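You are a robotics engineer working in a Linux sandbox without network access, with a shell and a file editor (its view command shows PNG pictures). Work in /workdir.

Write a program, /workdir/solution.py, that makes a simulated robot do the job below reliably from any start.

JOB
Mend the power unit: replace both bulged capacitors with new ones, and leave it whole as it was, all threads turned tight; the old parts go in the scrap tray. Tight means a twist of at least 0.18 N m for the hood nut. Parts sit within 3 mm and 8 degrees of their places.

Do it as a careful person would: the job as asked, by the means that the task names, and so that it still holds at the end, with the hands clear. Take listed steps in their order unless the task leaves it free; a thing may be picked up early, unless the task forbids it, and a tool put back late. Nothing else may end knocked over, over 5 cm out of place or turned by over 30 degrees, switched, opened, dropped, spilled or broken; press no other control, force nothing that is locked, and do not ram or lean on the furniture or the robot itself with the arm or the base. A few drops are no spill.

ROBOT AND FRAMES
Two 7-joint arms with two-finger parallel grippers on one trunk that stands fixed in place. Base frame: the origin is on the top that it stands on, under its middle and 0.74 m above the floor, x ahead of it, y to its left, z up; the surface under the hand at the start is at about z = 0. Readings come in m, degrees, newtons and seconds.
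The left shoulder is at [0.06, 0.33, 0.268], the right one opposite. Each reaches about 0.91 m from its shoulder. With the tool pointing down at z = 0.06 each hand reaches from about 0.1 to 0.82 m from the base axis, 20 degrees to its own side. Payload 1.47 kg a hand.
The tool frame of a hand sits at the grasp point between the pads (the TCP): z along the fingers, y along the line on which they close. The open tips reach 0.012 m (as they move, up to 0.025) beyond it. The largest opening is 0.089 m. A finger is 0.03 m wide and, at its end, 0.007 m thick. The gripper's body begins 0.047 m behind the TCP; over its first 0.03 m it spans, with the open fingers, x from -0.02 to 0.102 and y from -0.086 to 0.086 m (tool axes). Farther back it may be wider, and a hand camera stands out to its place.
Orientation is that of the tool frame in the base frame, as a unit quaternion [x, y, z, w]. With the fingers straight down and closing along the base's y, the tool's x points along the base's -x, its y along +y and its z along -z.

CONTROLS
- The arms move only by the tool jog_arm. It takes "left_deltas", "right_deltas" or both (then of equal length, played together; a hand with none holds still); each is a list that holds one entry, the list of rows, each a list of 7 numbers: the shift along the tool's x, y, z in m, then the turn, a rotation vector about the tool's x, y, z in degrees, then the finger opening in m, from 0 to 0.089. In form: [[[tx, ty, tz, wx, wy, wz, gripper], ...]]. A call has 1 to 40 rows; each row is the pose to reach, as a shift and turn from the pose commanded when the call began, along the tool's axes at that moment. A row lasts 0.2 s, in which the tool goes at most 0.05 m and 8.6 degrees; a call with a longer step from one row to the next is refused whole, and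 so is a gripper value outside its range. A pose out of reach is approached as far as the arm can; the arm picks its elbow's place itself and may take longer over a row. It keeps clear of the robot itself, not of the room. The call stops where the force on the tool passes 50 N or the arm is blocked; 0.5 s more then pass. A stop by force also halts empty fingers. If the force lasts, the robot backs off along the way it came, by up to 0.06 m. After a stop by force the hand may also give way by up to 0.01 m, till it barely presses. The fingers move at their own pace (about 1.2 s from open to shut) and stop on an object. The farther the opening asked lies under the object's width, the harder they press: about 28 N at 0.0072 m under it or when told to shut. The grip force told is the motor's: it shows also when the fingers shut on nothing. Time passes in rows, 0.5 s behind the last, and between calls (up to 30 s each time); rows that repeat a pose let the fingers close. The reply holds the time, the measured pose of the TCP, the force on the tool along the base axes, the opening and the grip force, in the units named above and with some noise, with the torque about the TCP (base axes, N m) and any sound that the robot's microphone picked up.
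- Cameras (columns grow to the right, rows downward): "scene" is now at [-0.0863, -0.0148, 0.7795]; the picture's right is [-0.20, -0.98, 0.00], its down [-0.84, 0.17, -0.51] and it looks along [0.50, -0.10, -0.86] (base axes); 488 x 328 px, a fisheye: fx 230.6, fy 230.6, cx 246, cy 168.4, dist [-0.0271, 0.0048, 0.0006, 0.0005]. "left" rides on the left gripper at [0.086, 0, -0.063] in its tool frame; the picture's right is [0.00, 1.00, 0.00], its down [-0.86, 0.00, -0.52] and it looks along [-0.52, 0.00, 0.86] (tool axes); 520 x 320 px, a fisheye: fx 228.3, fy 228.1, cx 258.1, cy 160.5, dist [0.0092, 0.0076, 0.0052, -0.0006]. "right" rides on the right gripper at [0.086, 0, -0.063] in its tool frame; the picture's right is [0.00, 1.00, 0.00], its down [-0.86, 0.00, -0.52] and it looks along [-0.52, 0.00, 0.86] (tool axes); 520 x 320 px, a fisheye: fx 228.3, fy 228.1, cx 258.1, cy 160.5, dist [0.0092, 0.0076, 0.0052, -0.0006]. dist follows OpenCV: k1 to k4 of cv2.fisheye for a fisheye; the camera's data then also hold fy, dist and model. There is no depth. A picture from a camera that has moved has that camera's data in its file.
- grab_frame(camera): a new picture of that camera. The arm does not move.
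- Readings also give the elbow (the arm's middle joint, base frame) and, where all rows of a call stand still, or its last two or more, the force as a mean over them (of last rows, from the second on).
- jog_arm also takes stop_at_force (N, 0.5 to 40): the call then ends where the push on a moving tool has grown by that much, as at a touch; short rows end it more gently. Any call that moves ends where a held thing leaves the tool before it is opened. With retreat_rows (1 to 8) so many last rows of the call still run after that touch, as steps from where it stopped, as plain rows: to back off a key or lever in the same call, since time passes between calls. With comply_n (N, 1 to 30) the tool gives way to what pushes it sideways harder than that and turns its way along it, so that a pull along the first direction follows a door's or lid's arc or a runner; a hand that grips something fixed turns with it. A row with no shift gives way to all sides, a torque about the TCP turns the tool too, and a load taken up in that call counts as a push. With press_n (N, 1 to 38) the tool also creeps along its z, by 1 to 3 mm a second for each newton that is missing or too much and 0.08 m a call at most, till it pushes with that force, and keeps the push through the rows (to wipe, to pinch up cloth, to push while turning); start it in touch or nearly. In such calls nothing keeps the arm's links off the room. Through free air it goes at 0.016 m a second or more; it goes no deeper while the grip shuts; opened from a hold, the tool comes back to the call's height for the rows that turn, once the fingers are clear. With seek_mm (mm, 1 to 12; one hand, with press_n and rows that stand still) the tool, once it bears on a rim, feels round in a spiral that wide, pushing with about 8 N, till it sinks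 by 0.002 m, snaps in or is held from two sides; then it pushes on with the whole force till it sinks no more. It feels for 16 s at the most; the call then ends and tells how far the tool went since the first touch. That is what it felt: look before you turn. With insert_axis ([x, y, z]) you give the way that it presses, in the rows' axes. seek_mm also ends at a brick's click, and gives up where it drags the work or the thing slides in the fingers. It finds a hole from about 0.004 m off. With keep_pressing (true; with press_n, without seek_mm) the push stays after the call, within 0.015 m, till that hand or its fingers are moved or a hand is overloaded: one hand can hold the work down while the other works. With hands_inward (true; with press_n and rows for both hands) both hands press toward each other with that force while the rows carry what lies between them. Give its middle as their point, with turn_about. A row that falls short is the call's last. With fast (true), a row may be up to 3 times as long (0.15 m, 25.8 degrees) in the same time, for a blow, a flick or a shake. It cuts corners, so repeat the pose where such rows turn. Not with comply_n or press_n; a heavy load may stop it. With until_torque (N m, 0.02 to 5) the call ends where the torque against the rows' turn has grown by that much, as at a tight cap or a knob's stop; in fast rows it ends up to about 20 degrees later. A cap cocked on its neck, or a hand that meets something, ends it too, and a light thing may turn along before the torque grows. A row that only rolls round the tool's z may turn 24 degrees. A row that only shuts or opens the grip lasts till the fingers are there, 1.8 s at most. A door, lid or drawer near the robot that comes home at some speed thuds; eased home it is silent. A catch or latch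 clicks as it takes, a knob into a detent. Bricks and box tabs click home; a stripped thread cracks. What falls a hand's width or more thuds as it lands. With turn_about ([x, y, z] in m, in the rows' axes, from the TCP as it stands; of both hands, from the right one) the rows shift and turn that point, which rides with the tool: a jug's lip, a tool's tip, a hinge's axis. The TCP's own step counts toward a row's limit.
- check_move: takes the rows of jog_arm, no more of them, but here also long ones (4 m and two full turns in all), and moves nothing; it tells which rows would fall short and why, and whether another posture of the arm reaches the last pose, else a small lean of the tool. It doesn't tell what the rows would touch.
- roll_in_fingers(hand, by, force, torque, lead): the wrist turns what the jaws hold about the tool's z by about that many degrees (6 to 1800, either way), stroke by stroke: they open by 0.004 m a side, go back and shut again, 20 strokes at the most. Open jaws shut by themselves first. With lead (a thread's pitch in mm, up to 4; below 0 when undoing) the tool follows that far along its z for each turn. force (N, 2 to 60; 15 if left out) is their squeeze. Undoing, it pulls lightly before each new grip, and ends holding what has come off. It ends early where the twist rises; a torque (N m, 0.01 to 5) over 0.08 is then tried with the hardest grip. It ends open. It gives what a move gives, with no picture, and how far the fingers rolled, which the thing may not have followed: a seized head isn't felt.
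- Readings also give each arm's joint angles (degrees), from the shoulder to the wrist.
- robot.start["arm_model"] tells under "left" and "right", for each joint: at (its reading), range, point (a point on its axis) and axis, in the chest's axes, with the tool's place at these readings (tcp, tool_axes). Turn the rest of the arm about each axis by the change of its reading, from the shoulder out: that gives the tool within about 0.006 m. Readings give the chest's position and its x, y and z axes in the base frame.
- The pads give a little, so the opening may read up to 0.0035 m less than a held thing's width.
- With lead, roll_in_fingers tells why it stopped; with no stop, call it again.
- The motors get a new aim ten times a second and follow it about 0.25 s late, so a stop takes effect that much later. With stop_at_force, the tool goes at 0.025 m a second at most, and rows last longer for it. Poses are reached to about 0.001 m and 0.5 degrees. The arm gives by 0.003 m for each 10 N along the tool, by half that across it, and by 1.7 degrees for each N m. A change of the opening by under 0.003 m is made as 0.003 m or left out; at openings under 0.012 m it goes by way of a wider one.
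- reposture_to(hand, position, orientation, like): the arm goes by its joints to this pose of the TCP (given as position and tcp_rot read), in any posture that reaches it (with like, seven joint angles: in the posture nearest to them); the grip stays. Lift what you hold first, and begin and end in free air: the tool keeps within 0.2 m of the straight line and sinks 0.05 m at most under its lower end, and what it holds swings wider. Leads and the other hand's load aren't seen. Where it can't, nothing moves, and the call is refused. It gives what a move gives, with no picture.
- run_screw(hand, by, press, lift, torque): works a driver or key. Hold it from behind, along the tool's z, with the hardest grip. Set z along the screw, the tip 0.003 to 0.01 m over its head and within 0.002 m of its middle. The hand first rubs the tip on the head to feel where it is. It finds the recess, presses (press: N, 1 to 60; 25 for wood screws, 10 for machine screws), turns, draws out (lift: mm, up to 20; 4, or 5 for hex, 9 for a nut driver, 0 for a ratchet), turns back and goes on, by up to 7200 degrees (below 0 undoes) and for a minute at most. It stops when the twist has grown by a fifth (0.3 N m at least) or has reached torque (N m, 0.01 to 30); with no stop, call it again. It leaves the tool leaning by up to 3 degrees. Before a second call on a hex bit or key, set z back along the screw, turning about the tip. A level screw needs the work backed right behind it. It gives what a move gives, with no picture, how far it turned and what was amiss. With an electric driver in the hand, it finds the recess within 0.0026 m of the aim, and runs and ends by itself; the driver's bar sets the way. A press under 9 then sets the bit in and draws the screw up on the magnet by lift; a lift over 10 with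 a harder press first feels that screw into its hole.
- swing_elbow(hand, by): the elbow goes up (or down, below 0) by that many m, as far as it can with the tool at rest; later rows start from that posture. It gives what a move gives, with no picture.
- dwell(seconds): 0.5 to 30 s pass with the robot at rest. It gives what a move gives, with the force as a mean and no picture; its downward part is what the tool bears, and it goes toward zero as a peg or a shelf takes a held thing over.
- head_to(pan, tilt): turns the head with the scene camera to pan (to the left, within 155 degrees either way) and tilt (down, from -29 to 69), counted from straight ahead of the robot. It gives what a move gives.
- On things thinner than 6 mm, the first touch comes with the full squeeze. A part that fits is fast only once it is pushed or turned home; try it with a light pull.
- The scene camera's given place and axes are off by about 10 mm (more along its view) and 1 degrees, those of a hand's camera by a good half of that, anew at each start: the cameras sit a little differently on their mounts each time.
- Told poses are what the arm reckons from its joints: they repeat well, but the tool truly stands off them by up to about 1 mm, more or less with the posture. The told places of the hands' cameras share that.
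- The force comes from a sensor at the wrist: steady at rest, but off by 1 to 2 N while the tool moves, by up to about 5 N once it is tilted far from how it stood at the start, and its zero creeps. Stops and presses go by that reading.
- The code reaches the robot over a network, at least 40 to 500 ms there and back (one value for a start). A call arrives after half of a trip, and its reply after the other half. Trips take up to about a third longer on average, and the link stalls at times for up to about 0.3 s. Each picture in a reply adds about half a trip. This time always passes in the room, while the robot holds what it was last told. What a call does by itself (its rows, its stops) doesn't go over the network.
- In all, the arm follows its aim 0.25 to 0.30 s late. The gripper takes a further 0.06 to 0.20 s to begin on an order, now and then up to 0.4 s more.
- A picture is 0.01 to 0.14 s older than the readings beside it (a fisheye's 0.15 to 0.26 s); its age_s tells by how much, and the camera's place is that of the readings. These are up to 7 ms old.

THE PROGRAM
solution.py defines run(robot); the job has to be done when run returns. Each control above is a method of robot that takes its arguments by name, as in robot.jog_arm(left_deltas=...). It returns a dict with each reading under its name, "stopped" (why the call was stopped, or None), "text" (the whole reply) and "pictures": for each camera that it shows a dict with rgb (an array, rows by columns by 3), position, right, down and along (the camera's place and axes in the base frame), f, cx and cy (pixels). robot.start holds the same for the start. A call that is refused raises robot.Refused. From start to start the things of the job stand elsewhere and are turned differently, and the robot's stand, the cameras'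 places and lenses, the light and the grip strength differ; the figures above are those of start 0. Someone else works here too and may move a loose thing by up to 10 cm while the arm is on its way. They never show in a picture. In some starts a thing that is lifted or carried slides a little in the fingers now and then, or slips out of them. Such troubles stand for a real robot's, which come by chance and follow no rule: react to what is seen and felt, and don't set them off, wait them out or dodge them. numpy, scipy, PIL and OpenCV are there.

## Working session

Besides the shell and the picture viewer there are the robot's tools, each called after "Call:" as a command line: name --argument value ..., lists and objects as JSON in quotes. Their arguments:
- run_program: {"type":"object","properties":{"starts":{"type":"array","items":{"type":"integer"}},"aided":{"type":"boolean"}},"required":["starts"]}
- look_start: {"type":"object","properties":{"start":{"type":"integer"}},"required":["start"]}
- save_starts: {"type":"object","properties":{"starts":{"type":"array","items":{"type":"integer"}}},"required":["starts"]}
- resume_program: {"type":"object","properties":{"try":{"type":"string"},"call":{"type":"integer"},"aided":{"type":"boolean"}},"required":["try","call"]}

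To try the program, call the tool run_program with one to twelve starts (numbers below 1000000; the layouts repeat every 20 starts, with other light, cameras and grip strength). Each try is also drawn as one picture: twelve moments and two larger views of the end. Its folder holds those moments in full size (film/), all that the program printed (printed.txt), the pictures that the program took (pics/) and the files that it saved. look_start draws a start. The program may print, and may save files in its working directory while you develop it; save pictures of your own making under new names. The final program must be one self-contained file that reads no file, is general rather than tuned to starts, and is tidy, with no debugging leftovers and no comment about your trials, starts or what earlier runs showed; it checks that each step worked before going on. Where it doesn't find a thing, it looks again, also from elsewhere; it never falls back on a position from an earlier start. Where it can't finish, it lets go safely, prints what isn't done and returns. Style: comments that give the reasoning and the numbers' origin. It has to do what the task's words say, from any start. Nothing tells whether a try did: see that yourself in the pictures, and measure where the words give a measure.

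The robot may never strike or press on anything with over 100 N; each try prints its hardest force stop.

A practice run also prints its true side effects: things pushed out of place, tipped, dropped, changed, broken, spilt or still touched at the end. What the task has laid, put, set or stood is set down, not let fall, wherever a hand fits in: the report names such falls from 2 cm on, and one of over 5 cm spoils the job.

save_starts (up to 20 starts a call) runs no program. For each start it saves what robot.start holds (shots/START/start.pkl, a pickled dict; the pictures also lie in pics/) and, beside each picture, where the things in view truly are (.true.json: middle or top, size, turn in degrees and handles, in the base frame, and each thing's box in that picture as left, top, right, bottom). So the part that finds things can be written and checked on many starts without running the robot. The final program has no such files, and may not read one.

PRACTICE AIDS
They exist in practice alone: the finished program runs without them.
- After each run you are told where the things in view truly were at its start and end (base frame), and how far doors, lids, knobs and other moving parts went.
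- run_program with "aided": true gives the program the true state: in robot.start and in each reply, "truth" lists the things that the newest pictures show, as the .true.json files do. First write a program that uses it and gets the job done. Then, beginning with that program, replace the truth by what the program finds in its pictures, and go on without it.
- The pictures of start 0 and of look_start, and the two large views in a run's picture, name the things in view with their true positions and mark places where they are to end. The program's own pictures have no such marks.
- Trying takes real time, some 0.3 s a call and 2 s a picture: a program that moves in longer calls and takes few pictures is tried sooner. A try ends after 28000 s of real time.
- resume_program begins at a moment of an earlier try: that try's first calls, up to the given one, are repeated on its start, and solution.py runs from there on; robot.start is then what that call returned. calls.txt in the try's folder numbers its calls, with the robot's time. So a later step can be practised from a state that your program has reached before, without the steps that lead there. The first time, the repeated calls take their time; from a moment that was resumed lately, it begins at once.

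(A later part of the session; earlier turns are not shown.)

```bash
cd /workdir; sed -n 1,400p src/s5_job.py
```

```text
# ---------------------------------------------------------------------------- the job

# A part that is looked for.  height: of its top over what it lies on; step: between the yaws
# that a search tries.  If it comes off the unit, also blocks: the room it takes; seat: its top's
# pose there; above: of the grasp point over its top; width: between the shut fingers; opening: of
# the fingers as they come down round it; rest: where it waits, on the free left of the mat; room:
# half size needed there; asides: of the grasp point towards the camera, the usual one first (with
# which the picture takes in the bar's near end).
Part = namedtuple('Part', 'name shape height step blocks seat above width opening rest room asides', defaults=[None] * 7 + [[0]])
NUTS = [Part(name, NUT, NUT_H, 180, nut_blocks, Pose([0, stud, HOOD_Z + NUT_H]), 0.0145, 2 * NUT_R, 0.040, (x, 0.296), (0.03, 0.03),
             (0, 0.008, -0.008))
        for name, stud, x in zip(('left nut', 'right nut'), STUDS, (-0.055, 0.045))]
HOOD_PART = Part('hood', HOOD, HOOD_H, 3, hood_blocks, Pose([0, 0, HOOD_Z]), 0.028, 0.016, 0.040, (-0.005, 0.205), (0.066, 0.117))
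BAR_PART = Part('clamp bar', BAR, BAR_H, 2, bar_blocks, Pose([0, 0, BAR_Z]), 0.0187, 0.016, 0.032, (-0.005, 0.336), (0.016, 0.11),
                (0.018, 0, 0.035, -0.018, 0.05, -0.035, -0.05, 0.07, -0.07))
TRAY_PART = Part('tray', TRAY, TRAY_Z - MAT_Z, 5)
HOLDER_PART = Part('holder', HOLDER, HOLDER_Z - MAT_Z, 5)

TRAVEL_Z = 0.135                 # keeps the fingertips 13 mm over the handle, the highest thing
THREAD = 0.006                   # length over which a nut engages
SEATED = 0.0025                  # a load this near its seat's height is home
STROKE = 270.0                   # of the wrist, when it turns a nut
TIGHT = 0.24                     # N m read at the wrist: the 0.18 asked for, and thrice the reading's noise
LEANING_YAWS = (150, 135, 120, 105)          # leaning far, the hand must point away from the trunk
CAP_ABOVE = 0.022                # grasp point over a standing capacitor's middle
# With its stripe up, to either side, or down.  The stripe's edge is easily taken for the body's,
# so each group is searched by itself.
LYING_GROUPS = [[lying(towards, roll) for towards in range(0, 180, 10) for roll in rolls]
                for rolls in ((0, 25, -25), (50, 72, 95), (-50, -72, -95), (180,))]
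STANDING_TURNS = [turn('z', yaw) for yaw in range(0, 360, 15)]
UPENDED_TURNS = [R @ turn('x', 180) for R in STANDING_TURNS]


def slope(part):
    """Of its axis from the upright, whichever end is up."""
    return np.degrees(np.arcsin(min(part.slant, 1)))


def stands(part):
    """On either end."""
    return slope(part) < 45


def upright(part):
    return part.R[2, 2] > 0.7


class Job:
    def __init__(self, robot):
        self.robot, self.arm = robot, Arm(robot, 'left')
        self.told_mount = self.arm.pose.inverse() @ camera_pose(robot.start['pictures']['left'])
        self.mount, self.offset = self.told_mount, Pose()
        self.unit = None         # level pose at table height; y runs along the row of sockets
        self.site = None         # where the unit first stood; the mat and the leaflet go by this
        self.hood_seat = HOOD_PART.seat                                 # in the unit's frame
        self.filled, self.bulged = set(SOCKETS), []
        self.tray = self.holder = None
        self.scrapped = 0.0      # share of the tray's floor that was covered at the last count
        self.loose = {}          # last known pose of each part that is off its seat, by name
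        self.load = self.held = None                                    # name, and pose in the tool's frame
        self.haven = None        # (point, yaw) where the load can be put back
        self.moves = []          # (place, move) of what has been tried since the last grip

    # ------------------------------------------------------------------------ looking

    def view_of(self, picture):
        tool = self.offset.inverse() @ camera_pose(picture) @ self.told_mount.inverse()
        return View(picture, tool, self.mount, self.arm.width)

    def look(self):
        return self.view_of(self.robot.grab_frame(camera='left')['pictures']['left'])

    def travel(self, goal, opening=None, over=TRAVEL_Z, exact=False):
        """Up, across at a safe height, and down to the goal."""
        here, route = self.arm.aim, []
        if here.p[2] < over - 0.002:
            route.append(here._replace(p=at_height(here.p, over)))
        across = [at_height(end.p, max(over, end.p[2])) for end in (here, goal)]
        if self.site and apart(*across) > 0.12:
            # A turning hand needs 0.07 m of room in front of the leaflet.
            for end, stance in zip(across, (here, goal)):
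                if self.site.local(end)[0] > LEAFLET_X - 0.07:
                    route.append(stance._replace(p=self.site([0.05, *self.site.local(end)[1:]])))
        route.append(goal._replace(p=across[1]))
        if goal.p[2] > over - 0.012:
            self.arm.go(*route, goal, opening=opening, exact=exact)
        else:
            self.arm.go(*route, opening=opening)
            self.arm.descend(goal, exact)

    def look_at(self, point, yaw=None, z=TRAVEL_Z, size=0.0):
        """A picture with the point nearly under the camera, clear of the fingers and their shade.

        The picture ends just behind the camera, so a thing of some size is put further forward."""
        yaw = self.side_yaw(point) if yaw is None else yaw
        height = z + 0.063 - point[2]
        ahead = turn('z', yaw) @ [0.086 - max(0.22 * height, size - 0.2 * height), 0, 0]
        with suppress(FellShort):                                       # a picture from nearby serves too
            self.travel(Stance(self.within_reach(at_height(point, z) + ahead), yaw))
        return self.look()

    def side_yaw(self, point):
        """Camera towards the robot's right, as for all work in the unit, or as near that as it goes."""
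        return self.arm.easy_yaw(point, self.site.yaw + 90, spread=120)

    def within_reach(self, point):
        """The nearest place where the left hand can point down, clear of leaflet and right arm."""
        x, y, z = self.site.local(point)
        if x > 0.08 and abs(y) < 0.33:
            point = self.site([0.08, y, z])
        for shoulder, least, most in ((SHOULDERS['right'], 0.18, np.inf), (SHOULDERS['left'], 0.23, 0.68)):
            out = (point - shoulder) * [1, 1, 0]
            point = point + out * (np.clip(np.linalg.norm(out), least, most) / np.linalg.norm(out) - 1)
        return point

    def places_round(self, near):
        """Where to look for a thing that is not just where it was expected, the nearest first."""
        grid = [self.site([x, y, near[2]]) for x in (-0.02, -0.16) for y in np.arange(-0.45, 0.46, 0.15)]
        places = [near + self.site.R @ [0, y, 0] for y in (0, -0.1, 0.1)] + sorted(grid, key=lambda p: apart(p, near))
        return [place for place in places if apart(self.within_reach(place), place) < 0.1]

    def over_unit(self, point, margin=0.006):
        return np.all(np.abs(self.unit.local(point)[:2]) < np.add([0.069, 0.122], margin))

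    def on_mat(self, point, margin):
        return np.all(np.abs(self.site.local(point)[:2]) < np.add([MAT_FRONT, MAT_SIDE], margin))

    def in_tray(self, point):
        return np.all(np.abs(self.tray.local(point)[:2]) < [0.046, 0.063])

    def floors(self, point, margin):
        """Heights that a thing within margin of the point can rest on."""
        heights, hood = [], self.loose.get(HOOD_PART.name)
        if not self.over_unit(point, -margin):
            heights += [MAT_Z] if self.on_mat(point, -margin) else [MAT_Z, 0.0]
        if self.over_unit(point, margin):
            heights += [BOARD_Z, BOARD_Z + CAP_H] if hood else [HOOD_Z]
        if hood and over(point, hood_blocks(hood), margin):
            heights += [MAT_Z + HOOD_H]
        return heights

    def at_rest(self, part, pose):
        """Where a part that was let go ends up.  Beside the unit it lies flat, or a nut on its rim.

        The hand's height is not to be trusted for that: the part may have slid in the fingers."""
        if self.over_unit(pose.p):
            return pose
        floor = min(self.floors(pose.p, 0), key=lambda z: abs(z + part.height - pose.p[2]))
        return Pose(at_height(pose.p, floor + part.height), turn('z', pose.yaw) if stands(pose) else lying(heading(pose.R[:, 2])))

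    def known_pose(self, part):
        return self.loose.get(part.name) or self.unit @ part.seat

    def seated(self, part, pose):
        """A nut counts as soon as it is on its stud."""
        offset = self.unit.local(pose.p) - part.seat.p
        if part.shape is NUT:
            return np.hypot(*offset[:2]) < 0.005 and abs(offset[2] - THREAD / 2) < 0.007 and slope(pose) < 15
        return np.linalg.norm(offset) < 0.003 and abs(wrap(pose.yaw - self.unit.yaw, 180)) < 2

    def lies_clear(self, part, pose):
        """Flat beside the unit.  A nut may also be on its rim, but needs room all round."""
        if self.over_unit(pose.p) or pose.p[2] > MAT_Z + part.height + 0.004:
            return False
        if part.shape is NUT:
            return not 12 < slope(pose) < 75 and not over(pose.p, self.blocks(part.name), 0.03)
        return slope(pose) < 5

    def astray(self, part, pose):
        """Of a part that comes off the unit: whether it is neither on its seat nor laid down."""
        return bool(part.seat) and not self.seated(part, pose) and not self.lies_clear(part, pose)

    def close_look(self, part, guess):
        """The match for a part within about a centimetre of the guess, and a view of it."""
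        shape, z = part.shape, max(TRAVEL_Z, guess.p[2] + 0.09)
        view = self.look_at(guess.p, z=z, size=shape.size)
        match = refine(view, shape, guess)
        if match.quality < 0.85:
            match = preferring(match, fit([view], shape, match.pose, rise=0.01, tilt=8))
        if shape in (NUT, BAR) and match.quality > 0.5 and (match.quality < 0.85 or self.astray(part, match.pose)):
            # It may lie up on something, which takes two views to tell.
            yaw = self.grip_yaws(part, match.pose)[0]
            views = [self.look_at(match.pose.p + turn('z', yaw) @ [0, y, 0], yaw, z, shape.size) for y in (0.035, -0.035)]
            match, view = fit(views, shape, match.pose), views[0]
            if match.quality < 0.85:
                match = preferring(match, aslant(views, shape, match.pose))
            self.note('two views')
        self.note('locate', part.name, match.quality, match.pose.p * 1000, match.pose.yaw, match.pose.R[:, 2])
        return match, view

    def guesses_near(self, part, place):
        """What might be the part in a view of the place, the likeliest first."""
        view = self.look_at(place, z=0.16 + part.height, size=0.08)
        turns = [turn('z', yaw) for yaw in range(0, 180, part.step)]
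        turns += [lying(towards) for towards in range(0, 360, 15) if part.shape is NUT]
        guesses = []
        for floor in self.floors(place, 0.15):
            poses = [match.pose for match in scan(view, part.shape, at_height(place, floor + part.height), 0.15, turns)]
            poses = [pose for pose in poses if floor in self.floors(pose.p, part.shape.size)]
            guesses += [fit([view], part.shape, pose, tilt=0 if stands(pose) else 5) for pose in poses[:3]]
        return sorted(guesses, key=lambda match: -match.quality)

    def locate(self, part, expected):
        """Finds a part where it is expected, else round there; returns its pose and a close view.

        Other things may match by up to 0.7, so the search goes on till a clear find or to its end."""
        twins = [self.known_pose(nut) for nut in NUTS if part.shape is NUT and nut is not part]

        def wanted(match, quality):
            if part is HOLDER_PART and apart(match.pose.p, expected.p) < 0.002:
                quality -= 0.2                                          # it is as it was, though spares hide much of it
            return match.quality > quality and all(apart(match.pose.p, twin.p) > 0.02 for twin in twins)

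        first = self.at_rest(part, expected)
        if part is HOOD_PART and self.astray(part, expected):           # seen from well above its raised end
            first = hood_aslant(self.look_at(expected.p, z=0.24, size=PATCHES.size), expected).pose
        finds = [self.close_look(part, first)]
        for place in [] if wanted(finds[0][0], 0.7 if stands(expected) else 0.62) else self.places_round(expected.p):
            for guess in [match for match in self.guesses_near(part, place) if wanted(match, 0.5)][:2]:
                if not any(wanted(match, 0.75) or np.linalg.norm(match.pose.p - guess.pose.p) < 0.004 for match, _ in finds):
                    finds.append(self.close_look(part, guess.pose))
            if any(wanted(match, 0.75) for match, _ in finds):
                break
        finds = [(match, view) for match, view in finds if wanted(match, 0.62)]
        if not finds:
            raise Trouble(f'the {part.name} is not to be found')
        (pose, _, _), view = max(finds, key=lambda find: find[0].quality)
        return pose @ Pose(R=turn('z', 180 * round(wrap(expected.yaw - pose.yaw) / 180))), view

    def locate_tray(self):
        """The first guess, here and for the holder, is its usual place on the mat."""
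        pose, view = self.locate(TRAY_PART, self.tray or self.site @ Pose([0, -0.28, TRAY_Z]))
        self.tray = level(pose.p, pose.p[2], pose.yaw)
        return view

    def locate_holder(self):
        pose, view = self.locate(HOLDER_PART, self.holder or self.site @ Pose([-0.08, -0.225, HOLDER_Z]))
        self.holder = level(pose.p, min(self.floors(pose.p, 0.02), key=lambda z: abs(z + HOLDER_PART.height - pose.p[2]))
                            + HOLDER_PART.height, pose.yaw)
        return view

    def blocks(self, taken=None):
        """All that is known to stand in the hand's way, but for the part that is or will be taken."""
        blocks = unit_blocks(self.unit, self.filled) + leaflet_blocks(self.site)
        blocks += (tray_blocks(self.tray) if self.tray else []) + (holder_blocks(self.holder) if self.holder else [])
        return blocks + [block for part in (*NUTS, HOOD_PART, BAR_PART) if part.name not in (taken, self.load)
                         for block in part.blocks(self.known_pose(part))]

    def note(self, *words):
        pass

    # ------------------------------------------------------------------------ the unit

    def find_unit(self):
        """Finds the hood, and from it both the unit and the true seat of the camera."""
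        turns = [turn('z', yaw) for yaw in range(-90, 90, 3)]
        for y in (0.12, 0.28, -0.04):
            self.travel(Stance(np.array([0.36, y, 0.27]), 180.0))
            view = self.look()
            # Uncalibrated, the camera's height is off by enough to matter to the vents' spacing.
            rough = [scan(view, HOOD, np.array([0.37, y, HOOD_Z + rise]), 0.16, turns)[0] for rise in np.linspace(-0.02, 0.02, 5)]
            match = best_of(fit([view], HOOD, guess.pose, rise=0.02, tilt=3) for guess in rough)
            self.note('hood', match.quality, match.pose.p * 1000, match.pose.yaw)
            if match.quality > 0.75:                                    # vents one step out match by 0.65
                break
        else:
            raise Trouble('the unit is not to be found')
        hood = level(match.pose.p, HOOD_Z, wrap(match.pose.yaw, 180))
        pictures, tools = [], []
        for x, y, yaw in ((0, 0, 255), (-0.03, 0.05, 180), (-0.03, -0.05, 180), (-0.04, 0, 90), (0.04, 0, 90)):
            self.travel(Stance(hood([x, y, 0.095]), hood.yaw + yaw))
            pictures.append(self.look().lens)
            tools.append(self.arm.pose)
        self.told_mount, self.offset = told_seat(tools, [camera_pose(picture) for picture in pictures])
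        mount, hood, misfit = calibrate([self.view_of(picture) for picture in pictures], self.told_mount, hood)
        self.note('told', self.told_mount.p * 1000, self.offset.p * 1000)
        self.note('calibrated', misfit, hood.p * 1000, hood.yaw, (mount.p - self.mount.p) * 1000)
        if misfit > 0.7:                                                # pixels; 0.2 to 0.4 is usual
            raise Trouble('the views of the hood do not agree')
        self.mount = mount
        self.unit = self.site = level(hood.p, 0, hood.yaw)

    def unit_face(self):
        """What shows of the unit just now, and where that is in the unit's frame."""
        return (BASE, Pose([0, 0, BASE_Z])) if HOOD_PART.name in self.loose else (HOOD, self.hood_seat)

    def sight_unit(self):
        """Measures the unit anew, wherever within 0.12 m it now stands."""
        shape, seat = self.unit_face()
        for rise in (0.13, 0.17, 0.13):
            face = self.unit @ seat
            view = self.look_at(face.p, 90 + self.unit.yaw, face.p[2] + rise, shape.size)
            match = refine(view, shape, face)
            self.note('sight', match.quality, (match.pose.p - face.p) * 1000, match.pose.yaw - face.yaw)
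            if match.quality < 0.6:
                turns = [face.R @ turn('z', yaw) for yaw in range(-45, 46, 3)]
                match = best_of(fit([view], shape, guess.pose) for guess in search(view, shape, face.p, 0.12, turns))
            if match.quality > 0.45:
                self.unit = match.pose @ seat.inverse()
                if match.quality > 0.55 and apart(match.pose.p, face.p) < 0.015:
                    return
        raise Trouble('the unit is not where it was')

    def check_unit(self, view):
        """Makes sure from a close view that the unit has not been moved, and follows a small shift."""
        shape, seat = self.unit_face()
        face = self.unit @ seat
        match = fit([view], shape, face, spin=2)
        shift = apart(match.pose.p, face.p)
        self.note('unit', match.quality, (match.pose.p - face.p) * 1000, match.pose.yaw - face.yaw)
        if match.quality < 0.25 or shift > 0.0025:
            raise Moved('the unit has moved')
        if match.quality > 0.5 and shift > 0.001:                       # less is within the view's error
            self.unit = match.pose @ seat.inverse()

    # ------------------------------------------------------------------------ taking and laying down

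    def untried(self, thing, move):
        """Notes a move; False if it was made before on a thing in that place, so in vain."""
        if any(move == earlier and apart(thing.p, place) < 0.006 for place, earlier in self.moves):
            return False
        self.moves.append((thing.p, move))
        return True

    def grip(self, name, pose, stance, width):
        """Down from above with open fingers, and shut; the width tells whether the part is there."""
        arm = self.arm
        if arm.feel(stance, 7) and arm.pose.p[2] > stance.p[2] + 0.004:
            raise Trouble('the fingers met something on the way down')
        arm.fingers(0)
        if not -0.004 < arm.width - width < 0.003:
            raise Trouble(f'the fingers closed on {arm.width:.3f} m instead of {width:.3f} m')
        arm.holding, self.load, self.haven = width, name, None
        self.held = arm.pose.inverse() @ pose
        self.held.p[1] = 0                                              # the closing fingers centre it
        self.moves.clear()

    def recheck(self, shape, view):
        """Finds the load in a picture: it may have slid or swung between the fingers.

        One view hardly tells a level shift from a slide down the fingers.  The grip is sure to
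        about a millimetre, so more than that is taken for a slide."""
        was = view.tool @ self.held
        shifted = fit([view], shape, was)
        slid = best_of(fit([view], shape, Pose(was.p - [0, 0, by], was.R), shift=0.0001, rise=0.003, tilt=3)
                       for by in np.arange(-0.002, 0.009, 0.002))
        match = preferring(shifted, slid) if apart(shifted.pose.p, was.p) < 0.0015 else preferring(slid, shifted)
        self.note('held', shifted.quality, (now := view.tool.inverse() @ shifted.pose).p * 1000, yaw_in_hand(now), 'was', self.held.p * 1000, yaw_in_hand(self.held),
                  'free', slid.quality, (free := view.tool.inverse() @ slid.pose).p * 1000, free.R[:2, 2] * 57.3, 'SLID' * (match is slid))
        if match.quality < (0.55 if shape in (HOOD, BAR) else 0.4):     # out of place lengthwise, these still half match
            raise Trouble(f'the {self.load} does not sit in the fingers as it should')
        self.held = view.tool.inverse() @ match.pose

    def grip_yaws(self, part, pose):
        """Across a long part or a sloping nut; round a flat nut, any way."""
        arm = self.arm
        if part.shape is not NUT:
            return [arm.easy_yaw(pose.p, heading(pose.R[:, 1]), 180)]
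        if slope(pose) < 12:
            return [arm.easy_yaw(pose.p, self.side_yaw(pose.p) + more) for more in (0, 90, -90, 180, 45, -45)]
        yaw = heading(pose.R[:, 2]) + 180                               # so that a lean will bring its top up
        return [arm.easy_yaw(pose.p, yaw, 360 if abs(wrap(yaw - arm.middle_yaw(pose.p))) < WRIST_RANGE else 180)]

    def pick(self, part, pose, view):
        """Takes hold of a located part from above, where the fingers have room and have not failed before."""
        def grasp(pose, yaw, aside, beside):
            ahead, left, _ = turn('z', yaw).T
            along = ahead if part.shape is NUT else pose.R[:, 1] * np.sign(pose.R[:, 1] @ ahead)
            if part is HOOD_PART and slope(pose) > 5:                   # square to its top, or the handle would be missed
                square = turn('z', 90 * round(wrap(yaw - pose.yaw) / 90))
                return stance_of(Pose(beside * left) @ pose @ Pose([0, 0, part.above], square @ DOWN), yaw)
            return Stance(pose.p - aside * along + beside * left + [0, 0, part.above], yaw)

        ways = [(yaw, aside, beside) for beside in (0, 0.0045, -0.0045) for aside in part.asides for yaw in self.grip_yaws(part, pose)]
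        if not self.seated(part, pose):
            tips = pose.p[2] + part.above - REACH_OF_TIPS
            blocks = [block for block in self.blocks(part.name) + [mat_block(self.site)] if block.top.p[2] > tips]
            ways.sort(key=lambda way: -room_for(grasp(pose, *way), part.opening, blocks, 0.005))
            ways = [next((way for way in ways if self.untried(pose, (round(way[0] / 20), *way[1:]))), ways[0])]
        yaw, *offsets = ways[0]
        self.travel(backed(grasp(pose, yaw, *offsets), 0.04), part.opening, max(TRAVEL_Z, pose.p[2] + part.shape.size * pose.slant + 0.05))
        close = self.look()
        match = preferring(fit([view, close], part.shape, pose), triangulate([view, close], part.shape, pose))
        self.note('pick', part.name, match.quality, match.pose.p * 1000, match.pose.yaw, match.pose.R[:, 2], yaw, offsets)
        # Someone may have moved it since the last picture.
        if match.quality < 0.5 or fit([close], part.shape, match.pose).quality < 0.4 \
                or part is BAR_PART and fit([close], BAR_ENDS, match.pose).quality < 0.25:
            raise Trouble(f'the {part.name} is no longer where it was seen')
        stance = grasp(match.pose, yaw if part.shape is NUT else yaw + wrap(match.pose.yaw - pose.yaw), *offsets)
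        self.arm.descend(backed(stance, 0.025), exact=True)
        self.grip(part.name, match.pose, stance, part.width)
        self.note('gripped', self.held.p * 1000)

    def lower(self, stance, depth=0.004):
        """Lowers the load till it rests, at most depth under the stance; returns how much too high."""
        self.arm.feel(raised(stance, -depth), 3.5, stride=0.002)
        return self.arm.pose.p[2] - stance.p[2]

    def release(self, opening, rise=0.05):
        """Opens the fingers and lifts them clear; returns where the load was left."""
```

```bash
cd /workdir; sed -n 400,800p src/s5_job.py
```

```text
        """Opens the fingers and lifts them clear; returns where the load was left."""
        pose = self.arm.pose @ self.held
        self.load = None
        self.arm.fingers(opening)
        self.arm.go(raised(self.arm.aim, rise))
        return pose

    def lean_down(self, stances, blocks, opening, shifts=(0,), home=np.inf):
        """Sets the load down at the first of the stances that the hand has room and reach for.

        It is let go at the first of the shifts where it sinks to within home; returns its pose, or None."""
        arm = self.arm
        for stance in stances:
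            route = [Stance(at_height(stance.p, TRAVEL_Z), stance.yaw), raised(stance, 0.07)]
            if room_for(stance, opening, blocks) > 0.001 and arm.reaches(*route, stance):
                break
        else:
            raise Trouble(f'there is no room to set the {self.load} down')
        self.travel(route[0])
        arm.go(route[1])
        pose = None
        for shift in shifts:
            goal = stance._replace(p=stance.p + turn('z', stance.yaw) @ [shift, 0, 0])
            arm.descend(raised(goal, 0.012), exact=True)
            if self.lower(goal) < home:
                self.note('stood', stance.yaw, arm.pose.p[2] - goal.p[2], shift)
                pose = self.release(opening, 0.03)
                break
            self.note('rim', stance.yaw, arm.pose.p[2] - goal.p[2], shift)
        arm.go(raised(goal, 0.07), route[0])
        return pose

    def let_go(self):
        """After trouble: sets the load down, where it came from if it can, and lifts the hand clear."""
        arm = self.arm

        def carry_back():
            if arm.holding and self.haven and not arm.lift(max(arm.aim.p[2] + 0.005, 0.185)):
                self.travel(raised(stance_for(self.held, *self.haven), 0.014), over=0.185)

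        def set_down():
            if arm.holding:
                arm.feel(arm.aim._replace(p=at_height(arm.aim.p, 0.02)), 4, stride=0.003)

        def open_and_rise():
            if self.load:
                self.loose[self.load], self.load = arm.pose @ self.held, None
            if arm.opening == 0:
                arm.fingers(min(arm.width + 0.010, 0.089))
            if arm.aim.p[2] < TRAVEL_Z:
                arm.go(arm.aim._replace(p=at_height(arm.aim.p, TRAVEL_Z)))
            if tilted(arm.aim):
                arm.go(Stance(arm.aim.p, arm.aim.yaw))

        for stage in (carry_back, set_down, open_and_rise):
            try:
                stage()
            except (Trouble, self.robot.Refused) as trouble:
                print(f'letting go: {trouble}')

    def free_spot(self, wish, half_x, half_y):
        """The bare place nearest to wish (a level pose on the mat) with room for a rectangle.

        Just off the mat, its edge would be in the fingers' way."""
        blocks = self.blocks()
        steps = sorted(((x, y) for x in np.arange(-0.09, 0.061, 0.005) for y in np.arange(-0.09, 0.091, 0.005)),
                       key=lambda step: np.hypot(*step))
        spots = [Pose(wish.p + self.site.R @ [x, y, 0], wish.R) for x, y in steps]
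        spots = [spot for spot in spots if self.on_mat(spot.p, -0.01) == self.on_mat(spot.p, 0.035)
                 and apart(self.within_reach(spot.p), spot.p) < 0.001]
        for yaw in (90, 180):
            view = self.look_at(wish.p, self.site.yaw + yaw, 0.22)
            for spot in spots:
                if clearance(spot(rectangle(half_x, half_y, 0)), blocks) > 0 and plain(view, spot, half_x, half_y):
                    return spot
        raise Trouble('there is no room to lay a part down')

    # ------------------------------------------------------------------------ nuts, hood and bar

    def take_off(self, part):
        """Moves a part from the unit, or from where it fell, to a bare place on the mat."""
        arm = self.arm
        spot = self.site @ level(part.rest, MAT_Z, 90)                  # turned across the unit's row
        pose = self.known_pose(part)
        if part.name in self.loose:
            # It may stay where it fell if it lies clear; a nut, only beyond the hood's place.
            pose = self.loose[part.name] = self.locate(part, pose)[0]
            if self.lies_clear(part, pose) and (part.shape is not NUT or self.site.local(pose.p)[1] > part.rest[1] - 0.01):
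                return
        try:                                                            # unless the part itself hides the place
            if self.seated(part, pose) or clearance(spot(lattice(*part.room)).reshape(-1, 3), part.blocks(pose)) > 0.02:
                spot = self.free_spot(spot, *part.room)
        except Trouble:
            for nut in NUTS if part is HOOD_PART else []:               # someone may have moved one there
                self.take_off(nut)
            raise
        if part.shape is NUT and self.seated(part, pose):
            self.unscrew(part)
        else:
            self.pick(part, *self.locate(part, pose))
        clear = STUD_Z + 0.004 + part.height + self.held.p[2] + part.shape.size * (arm.pose @ self.held).slant
        if arm.lift(max(clear, arm.aim.p[2] + 0.005)):
            raise Trouble(f'the {part.name} does not come off')
        if part.shape is NUT:                                           # whichever way up it is
            yaw = self.side_yaw(spot.p)
            stance = stance_for(self.held, spot.p + [0, 0, part.height], yaw, 0.0)
        else:
            yaw = arm.easy_yaw(spot.p, spot.yaw - yaw_in_hand(self.held))
            stance = stance_for(self.held, spot.p + [0, 0, part.height], yaw)
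        self.travel(raised(stance, 0.014), over=max(TRAVEL_Z, clear + 0.01))
        self.lower(stance, MAT_Z + 0.004)
        self.note('laid', part.name, arm.pose.p[2] - stance.p[2])
        self.loose[part.name] = self.release(part.opening)

    def seat_stance(self, shape, seat):
        """Where the hand is when its load sits on the seat, which is given in the unit's frame."""
        goal = self.unit @ seat
        yaw = self.side_yaw(goal.p) if shape is NUT else self.arm.easy_yaw(goal.p, goal.yaw - yaw_in_hand(self.held))
        return stance_for(self.held, goal.p, yaw)

    def aim_load(self, shape, seat, entry):
        """Takes a new picture of the load just over its seat; returns the stance in which it would be home.

        entry: how far above the seat it first meets its sockets or studs."""
        self.arm.go(raised(self.seat_stance(shape, seat), entry + 0.006))
        view = self.look()
        self.recheck(shape, view)
        if shape is not HOOD:                                           # the hood hides the unit
            self.check_unit(view)
        return self.seat_stance(shape, seat)

    def mate(self, shape, seat, entry):
        """Brings the load down on the studs."""
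        arm = self.arm
        for _ in range(4):
            stance = self.aim_load(shape, seat, entry)
            arm.go(raised(stance, entry + 0.003), exact=True)
            if self.push_home(stance, entry):
                return
            if arm.lift(stance.p[2] + entry + 0.006):
                break
        raise Trouble(f'the {self.load} does not go on')

    def push_home(self, stance, entry):
        """Down till the load is stopped; then a yielding push lets chamfers guide it.

        If it does not sink even so, it bears on a rim, and feels round for the hole."""
        arm = self.arm
        touch = self.lower(stance)
        self.note('touch', (arm.pose.p - stance.p) * 1000, arm.force)
        home = SEATED + max(touch - entry, 0)                           # an early touch: it hangs lower than was thought
        for first in (True, False):
            left = arm.pose.p[2] - stance.p[2]
            if left > home and (first or left < touch - 0.005):
                arm.press(6, 2.0, comply_n=1)
                self.note('pushed', (arm.pose.p - stance.p) * 1000, arm.force)
            elif left > home:
                arm.press(6, 0.4, seek_mm=3)
                self.note('sought', (arm.pose.p - stance.p) * 1000, arm.force)
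        return arm.pose.p[2] - stance.p[2] < home

    def upside_down(self):
        """Whether the flat nut in the fingers has its collar up."""
        view = self.look()
        collar = collar_shows(view, fit([view], NUT, view.tool @ self.held).pose)
        self.note('collar', collar)
        return collar > 1.3                                             # 0.4 to 0.8 without, 2.5 with

    def tip_over(self, nut):
        """Turns the held nut by nearly a quarter, from its face to its rim or from there upright.

        At a lean of 72 degrees and 22 mm up, the fingertips and the motor just clear the mat."""
        arm = self.arm
        if stands(arm.pose @ self.held):                                # 72 degrees would not do: start from -10
            pose = self.loose[nut.name] = self.release(nut.opening, 0.025)
            stance = Stance(pose.p + turn('z', arm.aim.yaw) @ [-0.005, 0, 0.0155], arm.aim.yaw, -10.0)
            arm.go(raised(stance, 0.025), exact=True)
            self.grip(nut.name, pose @ Pose([0, 0, -DISC_H], turn('x', 180)), stance, nut.width)
        arm.go(arm.aim._replace(p=at_height(arm.aim.p, TRAVEL_Z)))
        spot = self.free_spot(self.site @ level([-0.03, 0.21], MAT_Z, 0), 0.04, 0.04)   # the hood has left it
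        stances = [stance_for(self.held, spot.p, arm.easy_yaw(spot.p, yaw), 72.0) for yaw in (90, 75, 105, 60, 120, 135, 150)]
        stances = [stance._replace(p=at_height(stance.p, MAT_Z + 0.022)) for stance in stances]
        self.loose[nut.name] = self.lean_down(stances, self.blocks(), 0.036)

    def take_upright(self, part):
        """Picks a loose part up, the right way up."""
        for _ in range(7):
            pose, view = self.locate(part, self.loose[part.name])
            self.loose[part.name] = pose
            if not self.lies_clear(part, pose):
                self.take_off(part)
                continue
            self.pick(part, pose, view)
            if part.shape is not NUT or stands(pose) and not self.upside_down():
                self.haven = pose.p, self.arm.aim.yaw
                return
            self.tip_over(part)
        raise Trouble(f'the {part.name} cannot be turned upright')

    def put_back(self, part):
        """Sets a part on the studs again, the same way round as it was."""
        if not self.lies_clear(part, self.loose[part.name]):            # an earlier try lost it on the way
            if self.is_back(part):
                return
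            if not self.lies_clear(part, self.loose[part.name]):
                self.take_off(part)
        self.sight_unit()
        self.take_upright(part)
        seat = part.seat @ Pose([0, 0, THREAD * (part.shape is NUT)])   # a loose nut rests on the start of the thread
        entry = STUD_Z + part.height - seat.p[2]
        above = raised(self.seat_stance(part.shape, seat), entry + 0.014)
        self.travel(above, over=max(above.p[2], TRAVEL_Z + 0.005))
        self.mate(part.shape, seat, entry)
        self.loose[part.name] = self.release(part.opening, 0.04)
        if not self.is_back(part):
            raise Trouble(f'the {part.name} is not in its place')

    def is_back(self, part):
        """Looks where the part is; if on its seat, it no longer counts as loose."""
        pose, _ = self.locate(part, self.loose[part.name])
        self.note('back', part.name, (self.unit.local(pose.p) - part.seat.p) * 1000, wrap(pose.yaw - self.unit.yaw, 180))
        self.loose[part.name] = pose
        if not self.seated(part, pose):
            return False
        del self.loose[part.name]
        if part is HOOD_PART:
            self.hood_seat = self.unit.inverse() @ level(pose.p, HOOD_Z, self.unit.yaw + wrap(pose.yaw - self.unit.yaw, 180))
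        return True

    def straddle(self, nut):
        """Brings the open fingers down round the nut on its stud; returns the grasp point."""
        arm = self.arm
        above = self.unit(nut.seat.p) + [0, 0, 0.045]
        self.travel(Stance(above, self.side_yaw(above)), nut.opening)
        self.check_unit(self.look())
        self.loose[nut.name] = self.unit @ nut.seat                     # so that it is looked for after any trouble
        stance = Stance(self.unit(nut.seat.p) + [0, 0, nut.above], arm.aim.yaw)
        arm.go(raised(stance, 0.024), exact=True)
        if arm.feel(stance, 7):
            raise Trouble('the fingers met something on the way down')
        return stance.p

    def wind_up(self, point, way):
        """Rows that open, roll back and shut on the nut, and the stance where the stroke ends.

        way is 1 to undo and -1 to do up; the stroke follows the thread's lead."""
        arm = self.arm
        start = Stance(point, arm.middle_yaw(point) - way * STROKE / 2)
        end = Stance(point + [0, 0, way * STROKE / 360 * PITCH], start.yaw + way * STROKE)
        arm.holding = None
        return [(arm.aim, 0.034)] + arm.line(arm.aim, start, 0.034) + [(start, 0)], end

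    def unscrew(self, nut):
        """Turns the nut off stroke by stroke, till a light pull finds it free; ends holding it."""
        arm = self.arm
        point = self.straddle(nut)
        for stroke in range(14):
            risen = stroke * STROKE / 360 * PITCH
            rows, end = self.wind_up(point + [0, 0, min(risen, THREAD - 0.0005)], 1)
            if arm.play(rows + arm.line(rows[-1][0], end, 0)) or abs(arm.width - nut.width) > 0.004:
                raise Trouble('the nut is not in the fingers')
            if risen > THREAD - PITCH:
                arm.holding, self.load, self.haven = nut.width, nut.name, None
                self.held = Pose([0, 0, nut.above], DOWN)
                if not arm.feel(raised(end, 0.006), 5, stride=0.0015):
                    return
        raise Trouble('the nut does not come free')

    def run_down(self, nut):
        """Turns the nut on stroke by stroke; returns whether it came tight."""
        arm = self.arm
        point = self.straddle(nut) + [0, 0, 0.001]
        zero = arm.torque[2]
        for stroke in range(14):
            rows, end = self.wind_up(point, -1)
            if arm.play(rows) or abs(arm.width - nut.width) > 0.004:
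                raise Trouble('the nut is not in the fingers')
            stopped = arm.play(arm.line(arm.aim, end, 0), until_torque=0.1)
            self.note('stroke', stroke, arm.aim.yaw - end.yaw, arm.force, arm.torque)
            if stopped and arm.aim.yaw - end.yaw > 45 and self.twist_home(zero) > TIGHT:
                return True
        return False

    def twist_home(self, zero):
        """Turns a seated nut on; returns the twist that three readings have reached.

        A stop lets the wrist spring back, so it goes in small steps without one.  The reading
        jitters, and swells and fades as the pads ride over the knurl; they slip at about
        0.4 N m, which spares the thread."""
        arm, twists = self.arm, [0, 0, 0]
        for _ in range(20):
            arm.play([(arm.aim._replace(yaw=arm.aim.yaw - 3), 0)] * 3)
            twists.append(arm.torque[2] - zero)
            if sorted(twists)[-3] > TIGHT + 0.04:
                break
        self.note('twists', zero, twists[3:])
        return sorted(twists)[-3]

    def tighten(self, nut):
        """A crossed thread is tight too, so the fingertips then feel whether the nut is down."""
        arm = self.arm
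        if nut.name in self.loose:
            self.put_back(nut)
        tight = self.run_down(nut)
        del self.loose[nut.name]
        down = arm.aim._replace(p=at_height(arm.aim.p, HOOD_Z + NUT_H + REACH_OF_TIPS))
        arm.fingers(nut.opening)
        arm.go(raised(down, 0.010))
        arm.fingers(0.014)
        proud = self.lower(down)
        self.note('proud', proud * 1000)
        arm.go(raised(down, 0.025))
        if not tight or proud > THREAD / 2:
            self.take_off(nut)
            raise Trouble(f'the {nut.name} did not run true on its thread')

    # ------------------------------------------------------------------------ loose capacitors

    def cap_in(self, views, point, reach):
        """The capacitor that best explains the views near the point, with its top the right way."""
        floors = [TRAY_FLOOR_Z] if self.in_tray(point) else [floor for floor in self.floors(point, 0.02) if floor <= MAT_Z]
        floors += [HOLDER_Z] * over(point, holder_blocks(self.holder), 0.012)
        states = [(floor + CAP_R, turns) for floor in floors for turns in LYING_GROUPS]
        states += [(HOLDER_Z + CAP_H / 2, STANDING_TURNS), (floors[0] + CAP_H / 2, UPENDED_TURNS)]
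        match = best_of(fit(views, CAP, search(view, CAP, at_height(point, z), reach, turns)[0].pose, rise=0.006, tilt=8)
                        for z, turns in states for view in views)
        cap = match.pose
        if stands(cap):
            return match
        # One end may lie up on something.
        across = np.cross(cap.R[:, 2], [0, 0, 1])
        tipped = [Rotation.from_rotvec(across * angle, degrees=True).as_matrix() @ cap.R for angle in (-14, 14, -28, 28)]
        tipped = [search(view, CAP, at_height(cap.p, floors[0] + CAP_R + abs(R[2, 2]) * CAP_H / 2), 0.008, [R])[0].pose
                  for R in tipped for view in views]
        match = best_of([match] + [fit(views, CAP, pose, rise=0.006, tilt=8) for pose in tipped])
        cap = match.pose
        self.note('free', match.quality, cap.p * 1000, cap.R[:, 2])
        if abs(cap.R[2, 2]) < np.sin(np.radians(10)):
            # A smaller slope cannot be told from above, and nothing here is thin enough to cause it.
            floors = [floor for floor in floors if floor > 0 or not self.on_mat(cap.p, -0.004)]
            floor = min(floors, key=lambda floor: abs(floor + CAP_R - cap.p[2]))
            cap = fit(views, CAP, Pose(at_height(cap.p, floor + CAP_R), lying(heading(cap.R[:, 2]), -heading(cap.R[2])))).pose
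        ends = [pins_show(views, cap, end) for end in (-1, 1)]
        self.note('pins', ends)
        if ends[1] > ends[0]:
            cap = fit(views, CAP, cap @ Pose(R=turn('x', 180))).pose
        return match._replace(pose=cap)

    def cap_guesses(self, view, place):
        """What might be loose capacitors in a view, the likeliest first."""
        states = [(MAT_Z + CAP_R, [lying(towards, roll) for towards in range(0, 180, 15) for roll in (0, 60, -60, 180)], sum(LYING_GROUPS, [])),
                  (HOLDER_Z + CAP_H / 2, STANDING_TURNS[::3], STANDING_TURNS), (MAT_Z + CAP_H / 2, UPENDED_TURNS[::3], UPENDED_TURNS)]
        guesses, found = [], []
        for z, rough, fine in states:
            poses = [match.pose for match in scan(view, CAP, at_height(place, z), 0.15, rough) if self.could_be_loose(view, match.pose)][:8]
            poses += [search(view, CAP, pose.p, 0.008, fine)[0].pose for pose in poses]
            guesses += [fit([view], CAP, pose, rise=0.003, tilt=5) for pose in poses]
        for match in sorted(guesses, key=lambda match: -match.evidence):
            if match.quality > 0.45 and all(apart(match.pose.p, other.pose.p) > 0.022 for other in found):
                found.append(match)
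        return found

    def could_be_loose(self, view, cap):
        """Leaves out the dark fingers, the unit, the robot's trunk and what is out of reach, as the leaflet is."""
        sight = view.tool.local(cap.p) - self.mount.p
        return -sight[0] < 0.72 * sight[2] and not self.over_unit(cap.p) and np.hypot(*cap.p[:2]) > 0.13 \
            and apart(self.within_reach(cap.p), cap.p) < 0.05

    def loose_caps(self, bulged):
        """Looks further and further round; yields each find with a close view of it."""
        def order(cap):
            """First what looks the right kind; then what was last handled, or else stands ready."""
            unlike = looks_bulged([view], cap) != bulged
            return unlike, apart(cap.p, near) if 'capacitor' in self.loose else not self.in_holder(cap, 0.008)

        self.locate_tray()
        view, tried = self.locate_holder(), []
        near = at_height(self.loose.get('capacitor', self.holder).p, HOLDER_Z)
        for count, place in enumerate(self.places_round(near)):
            if count or apart(place, self.holder.p) > 0.02:
                view = self.look_at(place, z=0.16)
            # What is in the tray stays there, unless it is a new one.
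            guesses = [guess for guess in self.cap_guesses(view, place) if not self.in_tray(guess.pose.p)
                       or not bulged and guess.quality > 0.6 and looks_bulged([view], guess.pose) is False]
            self.note('guesses', [(round(g.quality, 2), round(g.evidence), np.round(g.pose.p * 1000), looks_bulged([view], g.pose)) for g in guesses])
            for guess in sorted(guesses, key=lambda guess: order(guess.pose))[:3]:
                if all(apart(point, guess.pose.p) > 0.01 for point in tried):
                    tried.append(guess.pose.p)
                    # Two close views at right angles give the whole pose, but one may be against the light.
                    views = [self.look_at(guess.pose.p, self.side_yaw(guess.pose.p) + more, 0.125) for more in (90, 0)]
                    match = self.cap_in(views, guess.pose.p, 0.02)
                    self.note('cap', match.quality, match.pose.p * 1000, match.pose.R[:, 2], match.pose.yaw, looks_bulged(views, match.pose))
                    # A shadow along a wall looks like one too, but would lie partly in the wall.
                    if match.quality > 0.44 and looks_bulged(views, match.pose) == bulged and self.could_be_loose(views[1], match.pose) \
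                            and clearance(match.pose(CAP_BODY), self.blocks()) > -0.005:
                        yield match._replace(quality=max(match.quality, (match.quality + guess.quality) / 2)), views[1]

    def find_loose(self, bulged):
        """A loose capacitor, old or new, and the blocks round it.

        Shadows match by up to 0.55, and so may a capacitor in shade: such a find is the last resort.
```

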